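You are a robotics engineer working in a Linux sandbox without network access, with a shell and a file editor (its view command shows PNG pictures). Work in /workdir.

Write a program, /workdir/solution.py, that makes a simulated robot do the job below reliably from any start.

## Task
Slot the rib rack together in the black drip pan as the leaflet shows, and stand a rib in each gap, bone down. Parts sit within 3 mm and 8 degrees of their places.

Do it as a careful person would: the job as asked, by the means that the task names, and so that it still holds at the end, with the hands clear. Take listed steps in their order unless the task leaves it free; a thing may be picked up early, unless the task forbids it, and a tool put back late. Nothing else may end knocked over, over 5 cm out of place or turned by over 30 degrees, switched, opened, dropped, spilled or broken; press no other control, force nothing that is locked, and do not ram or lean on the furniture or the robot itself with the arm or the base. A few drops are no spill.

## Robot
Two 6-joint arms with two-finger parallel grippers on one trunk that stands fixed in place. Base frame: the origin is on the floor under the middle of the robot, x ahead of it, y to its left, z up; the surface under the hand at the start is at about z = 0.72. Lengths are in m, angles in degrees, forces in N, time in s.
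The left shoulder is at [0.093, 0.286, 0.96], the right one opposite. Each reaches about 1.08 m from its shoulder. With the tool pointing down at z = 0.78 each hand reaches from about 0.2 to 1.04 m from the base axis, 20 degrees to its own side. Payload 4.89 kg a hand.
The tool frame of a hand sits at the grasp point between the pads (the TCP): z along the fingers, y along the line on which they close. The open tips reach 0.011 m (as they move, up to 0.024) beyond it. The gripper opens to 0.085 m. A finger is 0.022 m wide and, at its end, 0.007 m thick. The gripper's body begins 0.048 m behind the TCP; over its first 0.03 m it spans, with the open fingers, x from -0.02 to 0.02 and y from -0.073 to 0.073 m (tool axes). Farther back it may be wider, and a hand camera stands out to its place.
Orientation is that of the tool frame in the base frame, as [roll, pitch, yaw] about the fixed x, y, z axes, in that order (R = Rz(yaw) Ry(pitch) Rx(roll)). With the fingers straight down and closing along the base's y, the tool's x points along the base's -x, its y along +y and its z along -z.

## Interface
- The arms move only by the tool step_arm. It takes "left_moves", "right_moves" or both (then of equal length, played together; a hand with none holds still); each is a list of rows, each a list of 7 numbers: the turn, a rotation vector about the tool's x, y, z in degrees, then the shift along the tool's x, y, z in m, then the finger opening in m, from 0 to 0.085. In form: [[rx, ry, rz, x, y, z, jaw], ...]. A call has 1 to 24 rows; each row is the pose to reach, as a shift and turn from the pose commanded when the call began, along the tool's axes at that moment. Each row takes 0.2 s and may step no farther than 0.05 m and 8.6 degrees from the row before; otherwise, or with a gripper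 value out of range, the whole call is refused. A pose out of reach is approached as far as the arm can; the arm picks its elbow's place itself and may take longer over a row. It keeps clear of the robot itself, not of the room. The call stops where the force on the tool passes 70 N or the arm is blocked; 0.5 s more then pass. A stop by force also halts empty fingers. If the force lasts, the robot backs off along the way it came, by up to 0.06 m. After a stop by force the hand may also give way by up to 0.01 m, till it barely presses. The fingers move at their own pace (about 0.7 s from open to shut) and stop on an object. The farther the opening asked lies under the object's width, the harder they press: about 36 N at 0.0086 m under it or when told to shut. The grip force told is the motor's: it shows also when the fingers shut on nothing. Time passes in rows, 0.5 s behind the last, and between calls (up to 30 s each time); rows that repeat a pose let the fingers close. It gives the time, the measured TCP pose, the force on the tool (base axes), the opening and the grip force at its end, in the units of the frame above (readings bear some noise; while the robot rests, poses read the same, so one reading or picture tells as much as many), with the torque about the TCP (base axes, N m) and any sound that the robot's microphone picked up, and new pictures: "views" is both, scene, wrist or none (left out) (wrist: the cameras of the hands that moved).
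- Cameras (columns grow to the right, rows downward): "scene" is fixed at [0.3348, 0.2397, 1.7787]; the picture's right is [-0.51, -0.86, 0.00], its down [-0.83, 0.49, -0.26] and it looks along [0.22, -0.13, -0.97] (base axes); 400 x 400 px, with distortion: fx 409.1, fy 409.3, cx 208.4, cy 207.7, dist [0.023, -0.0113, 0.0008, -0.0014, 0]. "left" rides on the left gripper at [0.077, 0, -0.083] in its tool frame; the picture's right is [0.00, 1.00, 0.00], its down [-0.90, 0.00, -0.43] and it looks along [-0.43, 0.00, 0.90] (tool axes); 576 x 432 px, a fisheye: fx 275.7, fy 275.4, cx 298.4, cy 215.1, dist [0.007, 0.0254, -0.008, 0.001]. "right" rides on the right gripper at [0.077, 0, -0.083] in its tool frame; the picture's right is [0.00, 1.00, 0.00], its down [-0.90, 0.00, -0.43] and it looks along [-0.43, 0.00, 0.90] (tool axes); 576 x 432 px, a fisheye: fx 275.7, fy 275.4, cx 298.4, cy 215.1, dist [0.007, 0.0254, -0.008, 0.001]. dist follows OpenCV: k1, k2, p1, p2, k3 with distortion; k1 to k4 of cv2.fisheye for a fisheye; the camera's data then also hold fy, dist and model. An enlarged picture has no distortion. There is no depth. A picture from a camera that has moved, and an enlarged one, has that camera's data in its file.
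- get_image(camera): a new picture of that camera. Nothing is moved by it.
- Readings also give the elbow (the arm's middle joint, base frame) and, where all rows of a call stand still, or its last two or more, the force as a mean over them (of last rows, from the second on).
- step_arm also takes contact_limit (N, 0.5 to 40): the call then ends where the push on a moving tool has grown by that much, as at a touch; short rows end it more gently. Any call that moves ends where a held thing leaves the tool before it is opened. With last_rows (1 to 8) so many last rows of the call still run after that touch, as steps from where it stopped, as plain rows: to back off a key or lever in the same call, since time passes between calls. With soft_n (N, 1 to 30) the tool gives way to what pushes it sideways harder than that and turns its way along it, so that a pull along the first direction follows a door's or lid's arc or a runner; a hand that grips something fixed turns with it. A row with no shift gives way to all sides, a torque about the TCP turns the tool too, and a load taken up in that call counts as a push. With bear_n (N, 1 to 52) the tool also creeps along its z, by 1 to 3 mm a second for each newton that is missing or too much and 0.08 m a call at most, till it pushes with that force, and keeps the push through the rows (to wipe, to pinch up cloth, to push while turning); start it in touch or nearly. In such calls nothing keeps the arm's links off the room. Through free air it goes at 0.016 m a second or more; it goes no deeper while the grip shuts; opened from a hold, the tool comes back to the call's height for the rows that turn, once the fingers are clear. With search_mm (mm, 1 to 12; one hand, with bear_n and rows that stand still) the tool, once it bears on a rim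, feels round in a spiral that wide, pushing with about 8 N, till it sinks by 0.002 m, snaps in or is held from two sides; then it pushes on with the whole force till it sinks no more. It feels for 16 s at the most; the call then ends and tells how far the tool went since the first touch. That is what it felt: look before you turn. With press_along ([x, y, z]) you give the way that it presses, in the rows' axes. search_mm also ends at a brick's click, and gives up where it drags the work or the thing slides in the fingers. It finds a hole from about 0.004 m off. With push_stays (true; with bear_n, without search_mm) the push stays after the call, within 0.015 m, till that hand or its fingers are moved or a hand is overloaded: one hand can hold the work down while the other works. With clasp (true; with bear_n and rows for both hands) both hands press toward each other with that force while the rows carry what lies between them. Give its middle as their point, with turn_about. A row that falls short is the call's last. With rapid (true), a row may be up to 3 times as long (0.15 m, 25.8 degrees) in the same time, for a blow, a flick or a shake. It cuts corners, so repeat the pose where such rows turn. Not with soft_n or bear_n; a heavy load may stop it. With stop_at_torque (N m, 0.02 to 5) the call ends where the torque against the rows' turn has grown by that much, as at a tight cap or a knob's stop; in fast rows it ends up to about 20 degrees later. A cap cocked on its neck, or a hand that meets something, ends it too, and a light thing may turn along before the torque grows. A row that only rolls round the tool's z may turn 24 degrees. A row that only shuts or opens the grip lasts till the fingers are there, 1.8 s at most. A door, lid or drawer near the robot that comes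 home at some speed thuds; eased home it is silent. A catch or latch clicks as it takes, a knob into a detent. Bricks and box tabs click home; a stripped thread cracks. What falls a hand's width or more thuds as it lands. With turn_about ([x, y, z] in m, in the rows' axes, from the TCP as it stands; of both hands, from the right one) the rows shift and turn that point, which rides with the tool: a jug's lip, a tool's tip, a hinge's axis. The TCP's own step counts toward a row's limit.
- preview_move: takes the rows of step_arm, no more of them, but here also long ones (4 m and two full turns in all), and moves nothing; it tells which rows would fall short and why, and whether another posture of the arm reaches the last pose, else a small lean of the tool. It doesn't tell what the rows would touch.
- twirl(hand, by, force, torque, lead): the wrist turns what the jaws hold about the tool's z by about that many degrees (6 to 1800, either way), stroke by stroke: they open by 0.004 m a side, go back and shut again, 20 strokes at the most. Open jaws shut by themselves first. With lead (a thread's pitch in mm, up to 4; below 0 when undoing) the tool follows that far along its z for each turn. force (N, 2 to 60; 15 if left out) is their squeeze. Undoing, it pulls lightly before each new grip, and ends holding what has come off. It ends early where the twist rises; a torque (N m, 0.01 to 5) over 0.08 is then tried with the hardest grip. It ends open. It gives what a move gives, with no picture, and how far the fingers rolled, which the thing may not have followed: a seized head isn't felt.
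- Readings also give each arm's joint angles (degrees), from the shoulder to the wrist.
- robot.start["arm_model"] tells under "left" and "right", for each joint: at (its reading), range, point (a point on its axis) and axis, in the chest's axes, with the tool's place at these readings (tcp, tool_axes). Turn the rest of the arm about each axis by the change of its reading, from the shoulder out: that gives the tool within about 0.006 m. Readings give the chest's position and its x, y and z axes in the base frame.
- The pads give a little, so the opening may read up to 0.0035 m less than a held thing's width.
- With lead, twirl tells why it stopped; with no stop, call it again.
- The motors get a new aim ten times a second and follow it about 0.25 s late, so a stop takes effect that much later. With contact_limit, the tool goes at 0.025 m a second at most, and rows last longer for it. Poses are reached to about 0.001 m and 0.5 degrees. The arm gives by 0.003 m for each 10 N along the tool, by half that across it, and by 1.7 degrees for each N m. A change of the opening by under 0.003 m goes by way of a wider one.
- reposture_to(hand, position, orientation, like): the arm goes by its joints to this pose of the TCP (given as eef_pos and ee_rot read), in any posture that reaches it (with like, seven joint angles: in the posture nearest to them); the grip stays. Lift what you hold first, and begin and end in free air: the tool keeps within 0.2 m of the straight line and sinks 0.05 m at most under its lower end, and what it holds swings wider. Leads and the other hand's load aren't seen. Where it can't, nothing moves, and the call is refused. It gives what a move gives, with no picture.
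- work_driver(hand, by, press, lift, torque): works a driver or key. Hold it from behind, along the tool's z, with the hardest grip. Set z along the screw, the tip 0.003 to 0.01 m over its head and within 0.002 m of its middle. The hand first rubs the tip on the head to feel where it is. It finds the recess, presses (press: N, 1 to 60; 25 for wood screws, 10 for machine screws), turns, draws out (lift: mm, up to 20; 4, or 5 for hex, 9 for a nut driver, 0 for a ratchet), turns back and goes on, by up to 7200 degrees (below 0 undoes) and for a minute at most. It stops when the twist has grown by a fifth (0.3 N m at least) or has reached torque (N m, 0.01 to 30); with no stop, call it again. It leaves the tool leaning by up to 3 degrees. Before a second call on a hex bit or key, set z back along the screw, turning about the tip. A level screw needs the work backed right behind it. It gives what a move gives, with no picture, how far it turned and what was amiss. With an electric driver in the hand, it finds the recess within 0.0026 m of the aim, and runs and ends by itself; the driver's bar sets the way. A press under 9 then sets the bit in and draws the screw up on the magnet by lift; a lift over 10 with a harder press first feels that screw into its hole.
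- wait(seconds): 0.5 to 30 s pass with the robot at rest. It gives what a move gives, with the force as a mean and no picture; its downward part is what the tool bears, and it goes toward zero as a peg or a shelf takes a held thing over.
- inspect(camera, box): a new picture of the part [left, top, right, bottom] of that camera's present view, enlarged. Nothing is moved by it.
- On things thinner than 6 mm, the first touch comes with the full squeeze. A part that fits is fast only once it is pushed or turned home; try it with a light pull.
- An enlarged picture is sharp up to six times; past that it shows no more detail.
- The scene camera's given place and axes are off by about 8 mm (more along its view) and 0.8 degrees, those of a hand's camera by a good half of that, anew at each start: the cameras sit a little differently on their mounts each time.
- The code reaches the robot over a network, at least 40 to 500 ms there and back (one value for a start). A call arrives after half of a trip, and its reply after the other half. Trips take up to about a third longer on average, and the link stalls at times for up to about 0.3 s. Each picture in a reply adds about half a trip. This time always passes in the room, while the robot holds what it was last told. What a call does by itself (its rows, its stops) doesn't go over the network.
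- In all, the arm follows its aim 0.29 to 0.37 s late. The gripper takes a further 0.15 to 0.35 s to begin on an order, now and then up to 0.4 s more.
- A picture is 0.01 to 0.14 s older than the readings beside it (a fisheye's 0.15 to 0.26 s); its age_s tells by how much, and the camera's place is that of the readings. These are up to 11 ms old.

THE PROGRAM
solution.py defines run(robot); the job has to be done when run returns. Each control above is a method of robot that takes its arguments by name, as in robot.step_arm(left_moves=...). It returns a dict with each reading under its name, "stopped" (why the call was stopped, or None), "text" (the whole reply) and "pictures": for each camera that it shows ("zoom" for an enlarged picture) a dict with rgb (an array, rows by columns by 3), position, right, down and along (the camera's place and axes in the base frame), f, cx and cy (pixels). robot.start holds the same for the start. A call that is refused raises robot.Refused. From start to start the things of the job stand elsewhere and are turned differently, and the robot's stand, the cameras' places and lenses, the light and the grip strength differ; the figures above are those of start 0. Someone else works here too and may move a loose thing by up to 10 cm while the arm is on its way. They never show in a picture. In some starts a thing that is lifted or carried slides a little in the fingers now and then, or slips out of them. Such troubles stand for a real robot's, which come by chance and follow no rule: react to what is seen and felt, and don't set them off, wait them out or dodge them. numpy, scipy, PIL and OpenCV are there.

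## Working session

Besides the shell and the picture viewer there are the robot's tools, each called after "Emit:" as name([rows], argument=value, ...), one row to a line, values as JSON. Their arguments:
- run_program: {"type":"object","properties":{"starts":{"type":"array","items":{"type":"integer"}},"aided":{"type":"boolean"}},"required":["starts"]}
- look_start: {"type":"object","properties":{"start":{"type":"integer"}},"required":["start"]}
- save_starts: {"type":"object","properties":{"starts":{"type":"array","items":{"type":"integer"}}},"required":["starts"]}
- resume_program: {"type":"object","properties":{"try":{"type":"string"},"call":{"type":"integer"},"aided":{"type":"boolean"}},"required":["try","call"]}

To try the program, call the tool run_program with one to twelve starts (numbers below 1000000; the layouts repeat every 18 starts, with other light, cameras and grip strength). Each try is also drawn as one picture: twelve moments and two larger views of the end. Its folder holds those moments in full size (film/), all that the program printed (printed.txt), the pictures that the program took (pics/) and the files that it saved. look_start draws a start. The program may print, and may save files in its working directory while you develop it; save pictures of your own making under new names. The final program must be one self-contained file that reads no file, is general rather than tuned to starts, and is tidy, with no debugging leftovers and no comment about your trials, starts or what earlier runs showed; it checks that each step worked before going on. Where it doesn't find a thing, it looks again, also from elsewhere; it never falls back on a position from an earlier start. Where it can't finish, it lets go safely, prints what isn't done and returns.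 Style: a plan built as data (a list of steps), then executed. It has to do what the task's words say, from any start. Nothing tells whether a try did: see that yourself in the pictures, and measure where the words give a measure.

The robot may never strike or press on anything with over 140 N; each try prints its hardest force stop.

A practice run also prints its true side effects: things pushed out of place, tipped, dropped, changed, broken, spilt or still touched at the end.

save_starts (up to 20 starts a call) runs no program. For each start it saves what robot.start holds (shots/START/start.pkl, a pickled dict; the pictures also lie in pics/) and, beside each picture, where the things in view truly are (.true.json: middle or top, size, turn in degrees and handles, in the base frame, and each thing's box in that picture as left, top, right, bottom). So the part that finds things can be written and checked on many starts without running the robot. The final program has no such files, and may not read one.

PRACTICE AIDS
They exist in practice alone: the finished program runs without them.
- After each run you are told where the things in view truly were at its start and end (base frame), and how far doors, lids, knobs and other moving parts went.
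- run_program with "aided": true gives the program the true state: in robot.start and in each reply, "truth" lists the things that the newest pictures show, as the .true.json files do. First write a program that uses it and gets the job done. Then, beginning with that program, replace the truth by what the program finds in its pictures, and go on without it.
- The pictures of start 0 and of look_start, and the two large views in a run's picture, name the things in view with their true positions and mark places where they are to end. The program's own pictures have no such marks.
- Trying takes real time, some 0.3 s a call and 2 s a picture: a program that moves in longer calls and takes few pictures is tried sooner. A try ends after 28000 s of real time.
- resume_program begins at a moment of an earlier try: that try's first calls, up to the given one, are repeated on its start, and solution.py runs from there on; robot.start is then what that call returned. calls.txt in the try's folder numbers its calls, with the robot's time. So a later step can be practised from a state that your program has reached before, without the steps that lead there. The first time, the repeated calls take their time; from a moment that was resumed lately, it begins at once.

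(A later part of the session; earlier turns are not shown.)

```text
start 28: the program ran to its end; ended at 309 s after 160 calls; force stops 0; side effects: none; picture: runs/011_start28/film.png
truly, at the start (base frame, m): long slotted rail middle [0.743, 0.249, 0.746], turned -3.0 degrees; long slotted rail middle [0.745, 0.284, 0.746], turned -3.0 degrees; divider plate middle [0.671, 0.323, 0.76], turned -3.0 degrees; divider plate middle [0.823, 0.315, 0.76], turned -3.0 degrees; divider plate middle [0.673, 0.358, 0.76], turned -3.0 degrees; divider plate middle [0.825, 0.35, 0.76], turned -3.0 degrees; divider plate middle [0.675, 0.393, 0.76], turned -3.0 degrees; rubbed beef rib middle [0.649, -0.249, 0.75], turned -88.0 degrees; rubbed beef rib middle [0.923, -0.029, 0.746], turned -106.0 degrees; rubbed beef rib middle [0.789, -0.25, 0.75], turned -89.0 degrees; rubbed beef rib middle [0.859, -0.25, 0.75], turned -92.0 degrees; grooved plate stand middle [0.747, 0.319, 0.73], turned -93.0 degrees; black drip pan middle [0.76, 0.043, 0.732], turned -90.0 degrees; white rib tray middle [0.754, -0.249, 0.727], turned -90.0 degrees; glaze cup middle [0.68, -0.396, 0.735], turned -90.0 degrees
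truly, at the end (base frame, m): long slotted rail middle [0.795, 0.043, 0.742], turned -90.0 degrees; long slotted rail middle [0.725, 0.043, 0.742], turned -90.0 degrees; divider plate middle [0.76, 0.153, 0.762], turned 0.0 degrees; divider plate middle [0.76, 0.098, 0.762], turned 0.0 degrees; divider plate middle [0.76, 0.043, 0.762], turned 0.0 degrees; divider plate middle [0.76, -0.012, 0.762], turned 0.0 degrees; divider plate middle [0.76, -0.067, 0.762], turned 0.0 degrees; rubbed beef rib middle [0.759, 0.127, 0.786], turned 0.0 degrees; rubbed beef rib middle [0.757, 0.072, 0.786], turned -179.0 degrees; rubbed beef rib middle [0.759, 0.018, 0.786], turned 1.0 degrees; rubbed beef rib middle [0.761, -0.04, 0.786], turned 180.0 degrees; black drip pan middle [0.76, 0.043, 0.732], turned -90.0 degrees; white rib tray middle [0.754, -0.249, 0.727], turned -90.0 degrees; rib rack leaflet middle [1.088, 0.11, 0.853], turned -88.0 degrees
truly, parts that move: brown takeaway box lid flap turns from 90 (shut) to 0 (open) degrees: 0 at the start, 0 to 0 on the way, 0 at the end; brown takeaway box left lid wing turns from 90 (shut) to 0 (open) degrees: 0 at the start, 0 to 0 on the way, 0 at the end; brown takeaway box left back ear turns from 90 (shut) to 0 (open) degrees: 0 at the start, 0 to 0 on the way, 0 at the end; brown takeaway box lid turns from 90 (shut) to 0 (open) degrees: 0 at the start, 0 to 0 on the way, 0 at the end
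 pushed None [1.6, -0.8, -0.1]
157.6 divider plate [0.648, 0.36, 0.76] ('left', 15, 0, 0)
   grip 0.0031 31.3 [-0.1, -2.3, -0.5] [-0.1, 0.0, 0.05]
   put [ 1.6 -0.5 -0.7] [-0.8, 0.7, 0.2] [0.07, 0.13, 0.06] False
   now [0.76, -0.012, 0.762] 0.0 0 [0.73, 0.794] pan [0.76, 0.043, 0.732] -90.0 stand [0.747, 0.319, 0.73] -93.0
181.7 divider plate [0.675, 0.393, 0.76] ('left', 30, 0, 0)
   grip 0.0026 31.1 [0.0, 0.8, -0.5] [0.04, -0.03, -0.02]
  SLID 191.8 divider plate [19.5 -0.5 33.1] [18.6 -0.4 28.4] 4 -3.0 w 0.0026
   put [ 0.5 -0.3  2.6] [-1.3, 0.7, 5.7] [0.07, 0.26, -0.04] False
  MOVED 203.6 divider plate [np.float64(0.7585525127780207), np.float64(-0.06790904047222937), np.float64(0.7647049870843243)] 0.0 -> [0.76, -0.067, 0.762] 0.0 0 [0.73, 0.794]
   now [0.76, -0.067, 0.762] 0.0 0 [0.73, 0.794] pan [0.76, 0.043, 0.732] -90.0 stand [0.747, 0.319, 0.73] -93.0
211.5 rubbed beef rib [0.649, -0.249, 0.75] ('right', 0, 0, 0)
   grip 0.0381 36.5 [0.5, -0.4, 0.3] [0.03, -0.01, -0.02]
   put [-0.4  0.4 -0.9] [0.5, 0.3, -0.1] [0.03, -0.02, 0.02] False
   now [0.759, 0.126, 0.786] 0.0 0 [0.76, 0.812] pan [0.76, 0.043, 0.732] -90.0 stand [0.747, 0.319, 0.73] -93.0
234.2 rubbed beef rib [0.923, -0.029, 0.746] ('right', 30, 0, 0)
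  MOVED 238.6 rubbed beef rib [0.923, -0.029, 0.746] -106.0 -> [0.93, -0.005, 0.746] -106.0 0 [0.72, 0.772]
  MOVED 240.0 rubbed beef rib [0.93, -0.005, 0.746] -106.0 -> [0.944, 0.037, 0.746] -106.0 0 [0.72, 0.772]
   grip 0.0376 35.8 [0.5, 0.5, 0.8] [0.0, -0.01, 0.0]
   put [ 0.1 -1.   0.9] [-0.5, 0.4, 0.0] [0.02, -0.03, 0.0] False
   now [0.757, 0.069, 0.786] 180.0 0 [0.76, 0.812] pan [0.76, 0.043, 0.732] -90.0 stand [0.747, 0.319, 0.73] -93.0
261.7 rubbed beef rib [0.789, -0.25, 0.75] ('right', 0, 0, 0)
   grip 0.0381 35.7 [0.3, -0.8, 0.2] [-0.01, -0.04, 0.02]
   put [-1.5 -0.4 -0.5] [-0.3, 0.4, -1.9] [0.03, 0.01, -0.02] False
  MOVED 283.0 rubbed beef rib [0.757, 0.069, 0.786] 180.0 -> [0.757, 0.072, 0.786] -179.0 0 [0.76, 0.812]
   now [0.759, 0.015, 0.786] 0.0 0 [0.76, 0.812] pan [0.76, 0.043, 0.732] -90.0 stand [0.747, 0.319, 0.73] -93.0
284.4 rubbed beef rib [0.859, -0.25, 0.75] ('right', 0, 0, 0)
   grip 0.0377 35.4 [0.0, -0.6, 0.4] [0.0, 0.0, 0.02]
   put [ 0.3 -0.5 -1.1] [-0.1, 0.3, -2.8] [0.01, 0.02, -0.01] False
  MOVED 305.9 rubbed beef rib [0.759, 0.015, 0.786] 0.0 -> [0.759, 0.018, 0.786] 1.0 0 [0.76, 0.812]
   now [0.761, -0.04, 0.786] 180.0 0 [0.76, 0.812] pan [0.76, 0.043, 0.732] -90.0 stand [0.747, 0.319, 0.73] -93.0

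start 29: the program ran to its end; ended at 257 s after 142 calls; force stops 0; side effects: none; picture: runs/011_start29/film.png
truly, at the start (base frame, m): long slotted rail middle [0.81, 0.09, 0.746], turned -3.0 degrees; long slotted rail middle [0.812, 0.125, 0.746], turned -3.0 degrees; divider plate middle [0.738, 0.164, 0.76], turned -3.0 degrees; divider plate middle [0.89, 0.156, 0.76], turned -3.0 degrees; divider plate middle [0.74, 0.199, 0.76], turned -3.0 degrees; divider plate middle [0.891, 0.191, 0.76], turned -3.0 degrees; divider plate middle [0.742, 0.234, 0.76], turned -3.0 degrees; rubbed beef rib middle [0.618, -0.386, 0.75], turned -89.0 degrees; rubbed beef rib middle [0.931, -0.172, 0.746], turned -91.0 degrees; rubbed beef rib middle [0.719, -0.401, 0.75], turned 59.0 degrees; rubbed beef rib middle [0.848, -0.406, 0.75], turned 91.0 degrees; white rib tray middle [0.723, -0.389, 0.727], turned -91.0 degrees; glaze cup middle [0.68, -0.546, 0.735], turned -90.0 degrees; slaw cup middle [0.8, -0.546, 0.735], turned -90.0 degrees; black drip pan middle [0.76, -0.107, 0.732], turned -90.0 degrees; grooved plate stand middle [0.814, 0.16, 0.73], turned -93.0 degrees
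truly, at the end (base frame, m): long slotted rail middle [0.795, -0.107, 0.742], turned -90.0 degrees; long slotted rail middle [0.725, -0.107, 0.742], turned -90.0 degrees; divider plate middle [0.76, 0.003, 0.762], turned 0.0 degrees; divider plate middle [0.76, -0.052, 0.762], turned 0.0 degrees; divider plate middle [0.759, -0.107, 0.762], turned 0.0 degrees; divider plate middle [0.76, -0.162, 0.762], turned 0.0 degrees; divider plate middle [0.759, -0.217, 0.762], turned 0.0 degrees; rubbed beef rib middle [0.757, -0.023, 0.786], turned 0.0 degrees; rubbed beef rib middle [0.761, -0.081, 0.786], turned -180.0 degrees; rubbed beef rib middle [0.762, -0.134, 0.786], turned 0.0 degrees; rubbed beef rib middle [0.761, -0.19, 0.786], turned -180.0 degrees; black drip pan middle [0.76, -0.107, 0.732], turned -90.0 degrees; white rib tray middle [0.723, -0.389, 0.727], turned -91.0 degrees; rib rack leaflet middle [1.118, -0.085, 0.853], turned -91.0 degrees
truly, parts that move: brown takeaway box lid flap turns from 90 (shut) to 0 (open) degrees: 0 at the start, 0 to 0 on the way, 0 at the end
.762] 0.0 0 [0.73, 0.794] pan [0.76, -0.107, 0.732] -90.0 stand [0.814, 0.16, 0.73] -93.0
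78.6 divider plate [0.89, 0.156, 0.76] ('right', 40, -0.015, 0)
   grip 0.0028 30.1 [0.0, -1.5, 1.1] [-0.03, -0.02, 0.02]
   put [ 0.8  0.1 -1. ] [0.1, -0.4, -2.0] [0.06, 0.05, 0.0] False
   now [0.76, -0.052, 0.762] 0.0 0 [0.73, 0.794] pan [0.76, -0.107, 0.732] -90.0 stand [0.814, 0.16, 0.73] -93.0
98.5 divider plate [0.74, 0.199, 0.76] ('right', 15, 0, 0)
   grip 0.0028 30.6 [-0.3, -1.7, 0.3] [-0.1, 0.03, -0.05]
   put [-0.2 -0.6 -0.7] [2.1, 1.5, -0.5] [0.03, -0.11, -0.01] False
   now [0.759, -0.107, 0.762] 0.0 0 [0.73, 0.794] pan [0.76, -0.107, 0.732] -90.0 stand [0.814, 0.16, 0.73] -93.0
120.2 divider plate [0.891, 0.191, 0.76] ('right', 45, -0.03, 0)
   grip 0.0027 30.1 [-0.3, -1.0, 1.1] [-0.01, 0.01, -0.01]
   put [ 0.1  0.4 -0.6] [-0.9, -0.1, 0.8] [-0.02, -0.09, 0.01] False
   now [0.76, -0.162, 0.762] 0.0 0 [0.73, 0.794] pan [0.76, -0.107, 0.732] -90.0 stand [0.814, 0.16, 0.73] -93.0
141.5 divider plate [0.742, 0.234, 0.76] ('right', 15, 0, 0)
   grip 0.0029 30.1 [0.1, 0.7, -0.5] [0.04, 0.01, -0.02]
   put [ 0.5 -0.2  0.2] [2.5, 0.9, -0.2] [0.05, -0.08, 0.01] False
   now [0.759, -0.217, 0.762] 0.0 0 [0.73, 0.794] pan [0.76, -0.107, 0.732] -90.0 stand [0.814, 0.16, 0.73] -93.0
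166.3 rubbed beef rib [0.618, -0.386, 0.75] ('right', 0, 0, 0)
   grip 0.038 34.7 [0.1, 0.5, 0.8] [-0.01, 0.0, -0.03]
   put [-1.5  0.4  0.1] [-0.6, 1.7, 2.8] [-0.02, 0.11, 0.02] False
   now [0.757, -0.025, 0.786] -1.0 0 [0.76, 0.812] pan [0.76, -0.107, 0.732] -90.0 stand [0.814, 0.16, 0.73] -93.0
189.4 rubbed beef rib [0.931, -0.172, 0.746] ('right', 0, 0, 0)
   grip 0.038 34.7 [1.4, -0.4, 0.4] [0.0, 0.0, 0.02]
   put [ 0.5 -1.1 -0.6] [-0.4, 0.4, 1.6] [-0.09, 0.15, -0.01] False
   now [0.76, -0.081, 0.786] -180.0 0 [0.76, 0.812] pan [0.76, -0.107, 0.732] -90.0 stand [0.814, 0.16, 0.73] -93.0
212.1 rubbed beef rib [0.719, -0.401, 0.75] ('right', 0, 0, 0)
   grip 0.038 35.1 [0.2, -0.8, -0.6] [0.04, -0.01, 0.0]
   put [ 1.3 -0.2  0.2] [-0.8, -0.1, -1.0] [-0.03, 0.06, 0.02] False
   now [0.762, -0.135, 0.786] 0.0 0 [0.76, 0.812] pan [0.76, -0.107, 0.732] -90.0 stand [0.814, 0.16, 0.73] -93.0
232.8 rubbed beef rib [0.848, -0.406, 0.75] ('right', 0, 0, 0)
   grip 0.0376 35.1 [0.4, -0.2, -0.6] [0.02, 0.01, 0.0]
   put [ 0.4 -0.3 -0.9] [1.0, 0.7, -2.0] [0.0, -0.01, -0.02] False
   now [0.761, -0.19, 0.786] -180.0 0 [0.76, 0.812] pan [0.76, -0.107, 0.732] -90.0 stand [0.814, 0.16, 0.73] -93.0

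start 31: the program ran to its end; ended at 235 s after 116 calls; force stops 0; side effects: none; picture: runs/011_start31/film.png
truly, at the start (base frame, m): long slotted rail middle [0.766, 0.103, 0.746], turned 8.0 degrees; long slotted rail middle [0.761, 0.137, 0.746], turned 8.0 degrees; divider plate middle [0.681, 0.161, 0.76], turned 8.0 degrees; divider plate middle [0.831, 0.183, 0.76], turned 8.0 degrees; divider plate middle [0.676, 0.196, 0.76], turned 8.0 degrees; divider plate middle [0.826, 0.218, 0.76], turned 8.0 degrees; divider plate middle [0.671, 0.23, 0.76], turned 8.0 degrees; rubbed beef rib middle [0.614, -0.406, 0.75], turned -87.0 degrees; rubbed beef rib middle [0.684, -0.404, 0.75], turned -92.0 degrees; rubbed beef rib middle [0.754, -0.403, 0.75], turned -88.0 degrees; rubbed beef rib middle [0.824, -0.401, 0.75], turned -91.0 degrees; black drip pan middle [0.71, -0.107, 0.732], turned -90.0 degrees; white rib tray middle [0.719, -0.404, 0.727], turned -89.0 degrees; grooved plate stand middle [0.756, 0.172, 0.73], turned -82.0 degrees; glaze cup middle [0.63, -0.546, 0.735], turned -90.0 degrees; slaw cup middle [0.75, -0.546, 0.735], turned -90.0 degrees
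truly, at the end (base frame, m): long slotted rail middle [0.745, -0.107, 0.742], turned -90.0 degrees; long slotted rail middle [0.674, -0.106, 0.742], turned -90.0 degrees; divider plate middle [0.71, 0.004, 0.762], turned 0.0 degrees; divider plate middle [0.71, -0.051, 0.762], turned 0.0 degrees; divider plate middle [0.71, -0.106, 0.762], turned 0.0 degrees; divider plate middle [0.709, -0.161, 0.762], turned 0.0 degrees; divider plate middle [0.709, -0.216, 0.762], turned 0.0 degrees; rubbed beef rib middle [0.71, -0.025, 0.786], turned 0.0 degrees; rubbed beef rib middle [0.705, -0.126, 0.786], turned 180.0 degrees; rubbed beef rib middle [0.754, -0.403, 0.75], turned -88.0 degrees; rubbed beef rib middle [0.824, -0.401, 0.75], turned -91.0 degrees; black drip pan middle [0.71, -0.107, 0.732], turned -90.0 degrees; grooved plate stand middle [0.756, 0.172, 0.73], turned -82.0 degrees; rib rack leaflet middle [1.033, -0.177, 0.853], turned -100.0 degrees; white rib tray middle [0.719, -0.404, 0.727], turned -89.0 degrees
truly, parts that move: brown takeaway box lid flap turns from 90 (shut) to 0 (open) degrees: 0 at the start, 0 to 0 on the way, 0 at the end; brown takeaway box left lid wing turns from 90 (shut) to 0 (open) degrees: 0 at the start, 0 to 0 on the way, 0 at the end
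t [-0.1 -0.5  0.1] [1.7, -0.2, 0.3] [0.06, -0.05, 0.02] False
   now [0.675, -0.107, 0.742] -90.0 0 [0.724, 0.76] pan [0.71, -0.107, 0.732] -90.0 stand [0.756, 0.172, 0.73] -82.0
67.3 divider plate [0.681, 0.161, 0.76] ('right', 0, 0, 0)
   grip 0.0033 18.0 [0.0, -0.1, 0.1] [-0.02, -0.01, 0.09]
   put [0.9 0.2 0.5] [-0.7, -0.5, 1.4] [-0.01, -0.11, 0.01] False
   now [0.71, 0.003, 0.762] 0.0 0 [0.73, 0.794] pan [0.71, -0.107, 0.732] -90.0 stand [0.756, 0.172, 0.73] -82.0
91.4 divider plate [0.831, 0.183, 0.76] ('right', 30, 0, 0)
   grip 0.0029 17.5 [0.2, 1.7, -0.4] [0.05, -0.02, 0.03]
  SLID 103.9 divider plate [17.5 -0.4 31.5] [17.   0.4 28.9] 2 0.0 w 0.0029
   put [-0.3  0.1  0.2] [0.4, -0.4, 0.3] [-0.06, 0.03, 0.01] False
   now [0.709, -0.051, 0.762] 0.0 0 [0.73, 0.794] pan [0.71, -0.107, 0.732] -90.0 stand [0.756, 0.172, 0.73] -82.0
113.4 divider plate [0.676, 0.196, 0.76] ('right', 0, 0, 0)
   grip 0.0031 17.8 [1.1, -0.1, 0.6] [-0.05, 0.01, 0.03]
   put [0.2 0.2 0.4] [0.4, 0.8, 0.6] [0.0, 0.07, 0.0] False
   now [0.709, -0.107, 0.762] 0.0 0 [0.73, 0.794] pan [0.71, -0.107, 0.732] -90.0 stand [0.756, 0.172, 0.73] -82.0
135.7 divider plate [0.826, 0.218, 0.76] ('right', 30, 0, 0)
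   grip 0.0026 16.9 [-0.2, 0.3, -0.5] [-0.01, 0.01, 0.03]
   put [-0.6  0.3  0.7] [0.4, -0.5, 3.6] [0.01, -0.04, 0.02] False
   now [0.709, -0.162, 0.762] 0.0 0 [0.73, 0.794] pan [0.71, -0.107, 0.732] -90.0 stand [0.756, 0.172, 0.73] -82.0
161.7 divider plate [0.671, 0.23, 0.76] ('right', 0, 0, 0)
   grip 0.0029 17.0 [0.9, 0.4, -0.6] [0.0, -0.01, 0.01]
   put [-0.3  0.4  0.5] [0.1, -0.4, 2.8] [-0.02, 0.0, 0.03] False
   now [0.709, -0.216, 0.762] 0.0 0 [0.73, 0.794] pan [0.71, -0.107, 0.732] -90.0 stand [0.756, 0.172, 0.73] -82.0
188.9 rubbed beef rib [0.614, -0.406, 0.75] ('right', 0, 0, 0)
   grip 0.0379 21.5 [0.8, 0.2, 0.8] [0.0, 0.0, 0.0]
   put [ 0.4 -0.5  0.1] [0.1, -0.6, 1.7] [0.02, 0.04, 0.01] False
   now [0.71, -0.025, 0.786] 0.0 0 [0.76, 0.812] pan [0.71, -0.107, 0.732] -90.0 stand [0.756, 0.172, 0.73] -82.0
214.7 rubbed beef rib [0.684, -0.404, 0.75] ('right', 0, 0, 0)
   grip 0.038 22.0 [0.1, 0.2, 0.2] [-0.02, -0.03, 0.0]
  !! 229.7 stopped in row 13 (right hand): the held thing left the tool; the commanded pose is now the measured one
  !! STOP 229.7 stopped in row 13 (right hand): the held thing left the tool; the commanded pose is now the measured one
  MOVED 229.7 rubbed beef rib [0.684, -0.405, 0.87] -91.0 -> [0.705, -0.126, 0.786] 180.0 0 [0.76, 0.812]
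LOST

start 32: the program ran to its end; ended at 345 s after 155 calls; force stops 0; side effects: none; picture: runs/011_start32/film.png
truly, at the start (base frame, m): long slotted rail middle [0.706, 0.202, 0.746], turned -4.0 degrees; long slotted rail middle [0.709, 0.237, 0.746], turned -4.0 degrees; divider plate middle [0.635, 0.277, 0.76], turned -4.0 degrees; divider plate middle [0.787, 0.266, 0.76], turned -4.0 degrees; divider plate middle [0.638, 0.312, 0.76], turned -4.0 degrees; divider plate middle [0.79, 0.301, 0.76], turned -4.0 degrees; divider plate middle [0.641, 0.347, 0.76], turned -4.0 degrees; rubbed beef rib middle [0.627, -0.296, 0.75], turned -88.0 degrees; rubbed beef rib middle [0.77, -0.302, 0.75], turned 23.0 degrees; rubbed beef rib middle [0.929, 0.049, 0.746], turned 73.0 degrees; rubbed beef rib middle [0.959, -0.281, 0.746], turned 109.0 degrees; white rib tray middle [0.732, -0.296, 0.727], turned -90.0 degrees; glaze cup middle [0.68, -0.446, 0.735], turned -90.0 degrees; grooved plate stand middle [0.711, 0.271, 0.73], turned -94.0 degrees; black drip pan middle [0.76, -0.007, 0.732], turned -90.0 degrees; slaw cup middle [0.8, -0.446, 0.735], turned -90.0 degrees
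truly, at the end (base frame, m): long slotted rail middle [0.795, -0.007, 0.742], turned -90.0 degrees; long slotted rail middle [0.725, -0.007, 0.742], turned -90.0 degrees; divider plate middle [0.76, 0.103, 0.762], turned 0.0 degrees; divider plate middle [0.76, 0.048, 0.762], turned 0.0 degrees; divider plate middle [0.76, -0.007, 0.762], turned 0.0 degrees; divider plate middle [0.76, -0.062, 0.762], turned 0.0 degrees; divider plate middle [0.759, -0.117, 0.762], turned 0.0 degrees; rubbed beef rib middle [0.761, 0.075, 0.786], turned 0.0 degrees; rubbed beef rib middle [0.76, 0.021, 0.786], turned 0.0 degrees; rubbed beef rib middle [0.759, -0.034, 0.786], turned 0.0 degrees; rubbed beef rib middle [0.76, -0.089, 0.786], turned 180.0 degrees; black drip pan middle [0.76, -0.007, 0.732], turned -90.0 degrees; white rib tray middle [0.732, -0.296, 0.727], turned -90.0 degrees; rib rack leaflet middle [1.106, 0.055, 0.853], turned -88.0 degrees; grooved plate stand middle [0.711, 0.271, 0.73], turned -94.0 degrees
truly, parts that move: brown takeaway box lid flap turns from 90 (shut) to 0 (open) degrees: 0 at the start, 0 to 0 on the way, 0 at the end; brown takeaway box left lid wing turns from 90 (shut) to 0 (open) degrees: 0 at the start, 0 to 0 on the way, 0 at the end
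se
   now [0.761, -0.007, 0.762] 0.0 0 [0.73, 0.794] pan [0.76, -0.007, 0.732] -90.0 stand [0.711, 0.271, 0.73] -94.0
148.9 slide [0.79, 0.301, 0.76]
   down (np.float64(0.0695023682848903), np.float64(0.7310106679752227)) None
  MOVED 166.3 divider plate [0.79, 0.301, 0.76] -4.0 -> [0.61, 0.314, 0.76] -5.0 0 [0.728, 0.792]
   pushed None [0.0, 0.1, 0.8]
169.2 divider plate [0.609, 0.314, 0.76] ('left', 15, 0, 0)
   grip 0.0028 35.5 [-0.1, 0.7, 0.1] [0.01, 0.01, -0.01]
   put [ 1.1  0.8 11.7] [-2.9, -0.6, -0.8] [-0.07, 0.11, 0.02] True
  MOVED 195.2 divider plate [np.float64(0.7616148666186727), np.float64(-0.0614703641374252), np.float64(0.7741007170374401)] 0.0 -> [0.76, -0.061, 0.762] 0.0 0 [0.73, 0.794]
   now [0.76, -0.061, 0.762] 0.0 0 [0.73, 0.794] pan [0.76, -0.007, 0.732] -90.0 stand [0.711, 0.271, 0.73] -94.0
196.9 divider plate [0.641, 0.347, 0.76] ('left', 15, 0, 0)
   grip 0.0027 34.8 [0.4, 1.8, 0.1] [0.09, -0.04, -0.03]
  !! 218.2 left hand out of reach, approached as far as the arm can: row 12 (row 12: joint 3 at its end (1 is at the shoulder); short by 0.019 m and 0.0 degrees)
   put [ 1.  -0.9  0.4] [0.9, 3.8, 1.8] [0.12, -0.14, 0.11] False
   now [0.759, -0.117, 0.762] 0.0 0 [0.73, 0.794] pan [0.76, -0.007, 0.732] -90.0 stand [0.711, 0.271, 0.73] -94.0
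237.8 rubbed beef rib [0.627, -0.296, 0.75] ('right', 0, 0, 0)
   grip 0.0382 39.7 [-1.4, -0.3, 0.7] [0.03, 0.04, -0.02]
   put [ 2.2 -0.4  0.4] [0.0, 0.2, 1.6] [-0.08, -0.09, -0.01] False
   now [0.761, 0.075, 0.786] 0.0 0 [0.76, 0.812] pan [0.76, -0.007, 0.732] -90.0 stand [0.711, 0.271, 0.73] -94.0
265.0 rubbed beef rib [0.77, -0.302, 0.75] ('right', 0, 0, 0)
   grip 0.0377 40.1 [-0.8, -0.5, 0.8] [0.0, 0.0, 0.03]
   put [-0.5  0.1  0.5] [-1.5, 0.7, 2.2] [-0.04, -0.11, -0.03] False
   now [0.76, 0.02, 0.786] 0.0 0 [0.76, 0.812] pan [0.76, -0.007, 0.732] -90.0 stand [0.711, 0.271, 0.73] -94.0
290.6 rubbed beef rib [0.929, 0.049, 0.746] ('right', 30, 0, 0)
   grip 0.038 39.9 [-0.7, 0.7, 1.5] [0.0, -0.07, 0.0]
   put [-0.6  0.6 -0.8] [-0.1, -0.1, -2.0] [-0.07, 0.0, -0.01] False
   now [0.759, -0.034, 0.786] 0.0 0 [0.76, 0.812] pan [0.76, -0.007, 0.732] -90.0 stand [0.711, 0.271, 0.73] -94.0
316.2 rubbed beef rib [0.959, -0.281, 0.746] ('right', 15, 0, 0)
   grip 0.0379 40.1 [-0.2, -0.1, 0.5] [0.02, 0.07, 0.02]
   put [-0.4  0.3  0.2] [-1.3, 0.3, -2.4] [-0.01, -0.01, 0.0] False
   now [0.76, -0.089, 0.786] 180.0 0 [0.76, 0.812] pan [0.76, -0.007, 0.732] -90.0 stand [0.711, 0.271, 0.73] -94.0

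start 33: the program ran to its end; ended at 305 s after 158 calls; force stops 0; side effects: none; picture: runs/011_start33/film.png
truly, at the start (base frame, m): long slotted rail middle [0.704, 0.237, 0.746], turned 0.0 degrees; long slotted rail middle [0.704, 0.272, 0.746], turned 0.0 degrees; divider plate middle [0.628, 0.308, 0.76], turned 0.0 degrees; divider plate middle [0.78, 0.307, 0.76], turned 0.0 degrees; divider plate middle [0.628, 0.343, 0.76], turned 0.0 degrees; divider plate middle [0.78, 0.342, 0.76], turned 0.0 degrees; divider plate middle [0.629, 0.378, 0.76], turned 0.0 degrees; rubbed beef rib middle [0.584, -0.232, 0.75], turned -93.0 degrees; rubbed beef rib middle [0.654, -0.238, 0.75], turned -98.0 degrees; rubbed beef rib middle [0.875, -0.04, 0.746], turned -121.0 degrees; rubbed beef rib middle [0.753, -0.248, 0.75], turned -49.0 degrees; grooved plate stand middle [0.704, 0.307, 0.73], turned -90.0 degrees; white rib tray middle [0.688, -0.241, 0.727], turned -95.0 degrees; black drip pan middle [0.71, 0.043, 0.732], turned -90.0 degrees; glaze cup middle [0.63, -0.396, 0.735], turned -90.0 degrees
truly, at the end (base frame, m): long slotted rail middle [0.745, 0.042, 0.742], turned -90.0 degrees; long slotted rail middle [0.675, 0.042, 0.742], turned -90.0 degrees; divider plate middle [0.71, 0.152, 0.762], turned 0.0 degrees; divider plate middle [0.711, 0.097, 0.762], turned 0.0 degrees; divider plate middle [0.711, 0.042, 0.762], turned 0.0 degrees; divider plate middle [0.71, -0.013, 0.762], turned 0.0 degrees; divider plate middle [0.71, -0.068, 0.762], turned 0.0 degrees; rubbed beef rib middle [0.71, 0.127, 0.786], turned -179.0 degrees; rubbed beef rib middle [0.709, 0.071, 0.786], turned -180.0 degrees; rubbed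 beef rib middle [0.714, 0.016, 0.786], turned -180.0 degrees; rubbed beef rib middle [0.71, -0.038, 0.786], turned 0.0 degrees; black drip pan middle [0.71, 0.043, 0.732], turned -90.0 degrees; white rib tray middle [0.688, -0.241, 0.727], turned -95.0 degrees; rib rack leaflet middle [1.045, 0.078, 0.853], turned -91.0 degrees; grooved plate stand middle [0.704, 0.305, 0.73], turned -90.0 degrees
truly, parts that move: brown takeaway box lid flap turns from 90 (shut) to 0 (open) degrees: 0 at the start, 0 to 0 on the way, 0 at the end; brown takeaway box left lid wing turns from 90 (shut) to 0 (open) degrees: 0 at the start, 0 to 0 on the way, 0 at the end; brown takeaway box lid turns from 90 (shut) to 0 (open) degrees: 0 at the start, 0 to 0 on the way, 0 at the end
-1.4, -0.5, 2.2] [-0.07, 0.09, 0.01] False
   now [0.711, 0.098, 0.762] 0.0 0 [0.73, 0.794] pan [0.71, 0.043, 0.732] -90.0 stand [0.704, 0.307, 0.73] -90.0
123.7 divider plate [0.628, 0.342, 0.76] ('left', 30, 0, 0)
   grip 0.0032 30.8 [-0.4, 2.2, 0.9] [0.08, -0.05, -0.1]
   put [ 0.8 -0.5  0.3] [-1.6, -0.6, -1.0] [0.0, 0.11, 0.01] False
   now [0.711, 0.043, 0.762] 0.0 0 [0.73, 0.794] pan [0.71, 0.043, 0.732] -90.0 stand [0.704, 0.307, 0.73] -90.0
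143.3 slide [0.78, 0.341, 0.76]
   down (np.float64(0.07860697320719583), np.float64(0.7175357885128708)) None
  MOVED 159.2 divider plate [0.78, 0.341, 0.76] 0.0 -> [0.601, 0.343, 0.76] 0.0 0 [0.728, 0.792]
   pushed None [0.2, 0.2, -0.8]
161.5 divider plate [0.601, 0.343, 0.76] ('left', 15, 0, 0)
   grip 0.0028 31.3 [0.5, -0.1, -1.3] [0.02, -0.01, -0.01]
   put [-0.5 -0.9  0.7] [-0.4, 0.8, 3.3] [0.06, 0.2, -0.03] False
   now [0.71, -0.013, 0.762] 0.0 0 [0.73, 0.794] pan [0.71, 0.043, 0.732] -90.0 stand [0.704, 0.307, 0.73] -90.0
186.9 divider plate [0.628, 0.377, 0.76] ('left', 30, 0, 0)
   grip 0.0026 31.0 [-1.3, -0.2, -0.2] [0.06, -0.01, 0.04]
   put [ 1.4 -0.9 -1.2] [0.8, 0.7, -1.7] [-0.01, 0.01, 0.01] False
   now [0.71, -0.068, 0.762] 0.0 0 [0.73, 0.794] pan [0.71, 0.043, 0.732] -90.0 stand [0.704, 0.305, 0.73] -90.0
215.5 rubbed beef rib [0.584, -0.232, 0.75] ('right', 0, 0, 0)
   grip 0.0379 35.8 [0.1, -1.3, 0.5] [0.02, 0.0, -0.02]
   put [-0.1  1.1  0.9] [-0.2, -0.5, 2.4] [0.07, 0.03, 0.03] False
   now [0.71, 0.127, 0.786] -179.0 0 [0.76, 0.812] pan [0.71, 0.043, 0.732] -90.0 stand [0.704, 0.305, 0.73] -90.0
239.4 rubbed beef rib [0.654, -0.238, 0.75] ('right', 0, 0, 0)
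   grip 0.0379 35.7 [-0.6, 0.7, 0.1] [0.02, 0.0, -0.01]
   put [0.  0.9 0.2] [0.6, -0.1, 2.7] [-0.04, 0.17, 0.01] False
   now [0.709, 0.071, 0.786] -180.0 0 [0.76, 0.812] pan [0.71, 0.043, 0.732] -90.0 stand [0.704, 0.305, 0.73] -90.0
261.6 rubbed beef rib [0.875, -0.04, 0.746] ('right', 0, 0, 0)
   grip 0.038 35.8 [1.0, 0.5, -0.8] [-0.02, -0.02, -0.02]
   put [ 2.3 -0.6 -0.3] [0.1, -0.4, -1.8] [-0.01, -0.01, 0.04] False
   now [0.714, 0.015, 0.786] -180.0 0 [0.76, 0.812] pan [0.71, 0.043, 0.732] -90.0 stand [0.704, 0.305, 0.73] -90.0
282.6 rubbed beef rib [0.753, -0.248, 0.75] ('right', 0, 0, 0)
   grip 0.0382 35.9 [-0.3, 0.4, 1.1] [-0.03, 0.04, -0.01]
   put [-1.3  1.4 -0.2] [-0.3, 0.4, -2.0] [-0.01, -0.01, -0.01] False
   now [0.71, -0.038, 0.786] 0.0 0 [0.76, 0.812] pan [0.71, 0.043, 0.732] -90.0 stand [0.704, 0.305, 0.73] -90.0
```

```bash
cd /workdir && ls -la . dev runs shots | head -120 && cat dev/base.py dev/off.py
```

```text
.:
total 44
drwxr-xr-x  7 agent agent 4096 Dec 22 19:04 .
drwxr-xr-x 22 root  root  4096 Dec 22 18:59 ..
drwxr-xr-x  2 agent agent 4096 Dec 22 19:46 dev
drwxr-xr-x  2 agent agent 4096 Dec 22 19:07 pics
drwxr-xr-x 28 agent agent 4096 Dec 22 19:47 runs
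drwxr-xr-x 20 agent agent 4096 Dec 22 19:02 shots
-rw-r--r--  1 agent agent 9295 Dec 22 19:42 solution.py
drwxr-xr-x  3 agent agent 4096 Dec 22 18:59 start0
-rw-r--r--  1 agent agent  832 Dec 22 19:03 tab.py

dev:
total 76
drwxr-xr-x 2 agent agent 4096 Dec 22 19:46 .
drwxr-xr-x 7 agent agent 4096 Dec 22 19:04 ..
-rw-r--r-- 1 agent agent 9090 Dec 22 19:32 a1.py
-rw-r--r-- 1 agent agent 9295 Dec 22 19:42 a2.py
-rw-r--r-- 1 agent agent 2714 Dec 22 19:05 base.py
-rw-r--r-- 1 agent agent 1110 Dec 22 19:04 e1.py
-rw-r--r-- 1 agent agent 2219 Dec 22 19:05 e2.py
-rw-r--r-- 1 agent agent 1500 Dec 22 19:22 e3.py
-rw-r--r-- 1 agent agent  716 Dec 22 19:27 e4.py
-rw-r--r-- 1 agent agent 1556 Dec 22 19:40 e5.py
-rw-r--r-- 1 agent agent  458 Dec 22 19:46 ev.py
-rw-r--r-- 1 agent agent  424 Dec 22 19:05 mont.py
-rw-r--r-- 1 agent agent 1275 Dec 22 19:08 off.py
-rw-r--r-- 1 agent agent 2108 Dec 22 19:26 reach.py
-rw-r--r-- 1 agent agent  635 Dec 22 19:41 t.py

runs:
total 112
drwxr-xr-x 28 agent agent 4096 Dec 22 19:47 .
drwxr-xr-x  7 agent agent 4096 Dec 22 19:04 ..
drwxr-xr-x  3 agent agent 4096 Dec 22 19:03 002_start1
drwxr-xr-x  4 agent agent 4096 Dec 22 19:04 003_start0
drwxr-xr-x  4 agent agent 4096 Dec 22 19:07 004_start0
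drwxr-xr-x  4 agent agent 4096 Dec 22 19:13 005_start9
drwxr-xr-x  4 agent agent 4096 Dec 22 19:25 006_start9
drwxr-xr-x  4 agent agent 4096 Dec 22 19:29 007_start12
drwxr-xr-x  4 agent agent 4096 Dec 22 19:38 008_start0
drwxr-xr-x  4 agent agent 4096 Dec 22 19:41 009_start0
drwxr-xr-x  4 agent agent 4096 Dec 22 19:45 010_start1
drwxr-xr-x  4 agent agent 4096 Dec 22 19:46 010_start12
drwxr-xr-x  4 agent agent 4096 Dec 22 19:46 010_start2
drwxr-xr-x  4 agent agent 4096 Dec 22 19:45 010_start3
drwxr-xr-x  4 agent agent 4096 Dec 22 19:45 010_start4
drwxr-xr-x  4 agent agent 4096 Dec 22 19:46 010_start9
drwxr-xr-x  4 agent agent 4096 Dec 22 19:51 011_start18
drwxr-xr-x  4 agent agent 4096 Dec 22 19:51 011_start19
drwxr-xr-x  4 agent agent 4096 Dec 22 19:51 011_start20
drwxr-xr-x  4 agent agent 4096 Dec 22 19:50 011_start23
drwxr-xr-x  4 agent agent 4096 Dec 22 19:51 011_start24
drwxr-xr-x  4 agent agent 4096 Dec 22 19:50 011_start25
drwxr-xr-x  4 agent agent 4096 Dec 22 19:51 011_start26
drwxr-xr-x  4 agent agent 4096 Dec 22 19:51 011_start28
drwxr-xr-x  4 agent agent 4096 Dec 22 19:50 011_start29
drwxr-xr-x  4 agent agent 4096 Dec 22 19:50 011_start31
drwxr-xr-x  4 agent agent 4096 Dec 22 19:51 011_start32
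drwxr-xr-x  4 agent agent 4096 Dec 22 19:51 011_start33

shots:
total 80
drwxr-xr-x 20 agent agent 4096 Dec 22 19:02 .
drwxr-xr-x  7 agent agent 4096 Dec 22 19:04 ..
drwxr-xr-x  3 agent agent 4096 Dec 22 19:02 0
drwxr-xr-x  3 agent agent 4096 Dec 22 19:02 1
drwxr-xr-x  3 agent agent 4096 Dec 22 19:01 10
drwxr-xr-x  3 agent agent 4096 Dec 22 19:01 11
drwxr-xr-x  3 agent agent 4096 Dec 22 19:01 12
drwxr-xr-x  3 agent agent 4096 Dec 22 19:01 13
drwxr-xr-x  3 agent agent 4096 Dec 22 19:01 14
drwxr-xr-x  3 agent agent 4096 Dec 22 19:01 15
drwxr-xr-x  3 agent agent 4096 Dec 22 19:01 16
drwxr-xr-x  3 agent agent 4096 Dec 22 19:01 17
drwxr-xr-x  3 agent agent 4096 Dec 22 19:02 2
drwxr-xr-x  3 agent agent 4096 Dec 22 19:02 3
drwxr-xr-x  3 agent agent 4096 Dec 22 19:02 4
drwxr-xr-x  3 agent agent 4096 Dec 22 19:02 5
drwxr-xr-x  3 agent agent 4096 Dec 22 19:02 6
drwxr-xr-x  3 agent agent 4096 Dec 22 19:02 7
drwxr-xr-x  3 agent agent 4096 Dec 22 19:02 8
drwxr-xr-x  3 agent agent 4096 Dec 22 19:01 9
import numpy as np, cv2, pickle, time
from scipy.spatial.transform import Rotation as Rot
from PIL import Image

def Rz(a): return Rot.from_euler('z',a,degrees=True).as_matrix()
def Ry(a): return Rot.from_euler('y',a,degrees=True).as_matrix()
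def Rx(a): return Rot.from_euler('x',a,degrees=True).as_matrix()
DOWN=np.diag([-1.,1,-1])
def down(yaw=0,pitch=0): return Rz(yaw)@DOWN@Ry(pitch)

class Arm:
    def __init__(s,robot,side):
        s.r=robot; s.side=side; st=robot.start
        s.p=np.array(st[side+'_eef_pos']); s.R=Rot.from_euler('xyz',st[side+'_ee_rot'],degrees=True).as_matrix(); s.jaw=min(0.085,st[side+'_width'])
        s.last=st
    def rows(s,p,R,jaw,step=0.045,turn=8.0):
        dp=s.R.T@(np.array(p)-s.p); rv=Rot.from_matrix(s.R.T@R).as_rotvec(degrees=True)
        n=int(max(1,np.ceil(np.linalg.norm(dp)/step),np.ceil(np.linalg.norm(rv)/turn)))
        return n,rv,dp
    def go(s,p=None,R=None,jaw=None,step=0.045,turn=8.0,hold=0,**kw):
        p=s.p if p is None else np.array(p,float); R=s.R if R is None else R; jaw=s.jaw if jaw is None else jaw
        while True:
            n,rv,dp=s.rows(p,R,jaw,step,turn)
            m=min(n,24-hold)
            rows=[[*(rv*k/n),*(dp*k/n),jaw] for k in range(1,m+1)]
            if m==n: rows+=[rows[-1]]*hold
            out=s.r.step_arm(**{s.side+'_moves':[list(map(float,r)) for r in rows]},**kw)
            s.last=out; s.jaw=jaw
            if out['stopped']:
                s.p,s.R=s.meas(); return out
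            s.p=s.p+s.R@(dp*m/n); s.R=s.R@Rot.from_rotvec(rv*m/n,degrees=True).as_matrix()
            if m==n: return out
    def meas(s):
        return np.array(s.last[s.side+'_eef_pos']),Rot.from_euler('xyz',s.last[s.side+'_ee_rot'],degrees=True).as_matrix()
def keep(name,pic,out=None):
    d=dict(pic); 
    if out is not None: d['read']={k:v for k,v in out.items() if k!='pictures'}
    pickle.dump(d,open(name+'.pkl','wb'))
def project(pic,P):
    d=np.atleast_2d(P)-pic['position']
    x,y,z=d@pic['right'],d@pic['down'],d@pic['along']
    a,b=x/z,y/z
    fy=pic.get('fy',pic['f'])
    if pic.get('model')=='fisheye':
        r=np.hypot(x,y); t=np.arctan2(r,z); k=pic['dist']
        td=t*(1+k[0]*t**2+k[1]*t**4+k[2]*t**6+k[3]*t**8); s=td/np.maximum(r,1e-9); a,b=x*s,y*s
    elif pic.get('model')=='radial':
        k=pic['dist']; r2=a*a+b*b; s=1+k[0]*r2+k[1]*r2*r2+k[4]*r2**3
        a,b=a*s+2*k[2]*a*b+k[3]*(r2+2*a*a),b*s+k[2]*(r2+2*b*b)+2*k[3]*a*b
    return np.stack([pic['cx']+pic['f']*a,pic['cy']+fy*b],1)
def zoom_at(robot,cam,pic,P,half):
    u,v=project(pic,P)[0]
    box=[int(max(0,u-half)),int(max(0,v-half)),int(min(575,u+half)),int(min(431,v+half))]
    return robot.inspect(camera=cam,box=box)['pictures']['zoom']
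import json,sys,os
sys.path.insert(0,'/workdir/dev')
from base import *
def load(f):
    f=f.rsplit('.',1)[0] if f.endswith(('.png','.json')) else f
    d=json.load(open(f+'.json'))
    for k in('position','right','down','along','dist'):
        if k in d: d[k]=np.array(d[k],float)
    d['rgb']=np.array(Image.open(f+'.png').convert('RGB'))
    return d
def rectify(pic,o,u,v,ur,vr,res):
    a=np.arange(ur[0],ur[1],res); b=np.arange(vr[0],vr[1],res)
    A,B=np.meshgrid(a,b)
    P=np.array(o)+A.reshape(-1,1)*np.array(u)+B.reshape(-1,1)*np.array(v)
    uv=project(pic,P).astype(np.float32).reshape(len(b),len(a),2)
    return cv2.remap(pic['rgb'],uv[...,0],uv[...,1],cv2.INTER_LINEAR),a,b
def grid(im,a,b,step=0.005):
    im=im.copy(); res=a[1]-a[0]
    for x in np.arange(np.ceil(a[0]/step),a[-1]/step):
        c=int(round((x*step-a[0])/res)); cv2.line(im,(c,0),(c,12),(255,255,0),1); cv2.putText(im,'%d'%round(x*step*1000),(c-10,24),0,0.35,(255,255,0))
        im[::6,min(c,im.shape[1]-1)]=(255,0,255)
    for y in np.arange(np.ceil(b[0]/step),b[-1]/step):
        c=int(round((y*step-b[0])/res)); cv2.line(im,(0,c),(12,c),(255,255,0),1); cv2.putText(im,'%d'%round(y*step*1000),(14,c+4),0,0.35,(255,255,0))
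        im[min(c,im.shape[0]-1),::6]=(255,0,255)
    return im
```

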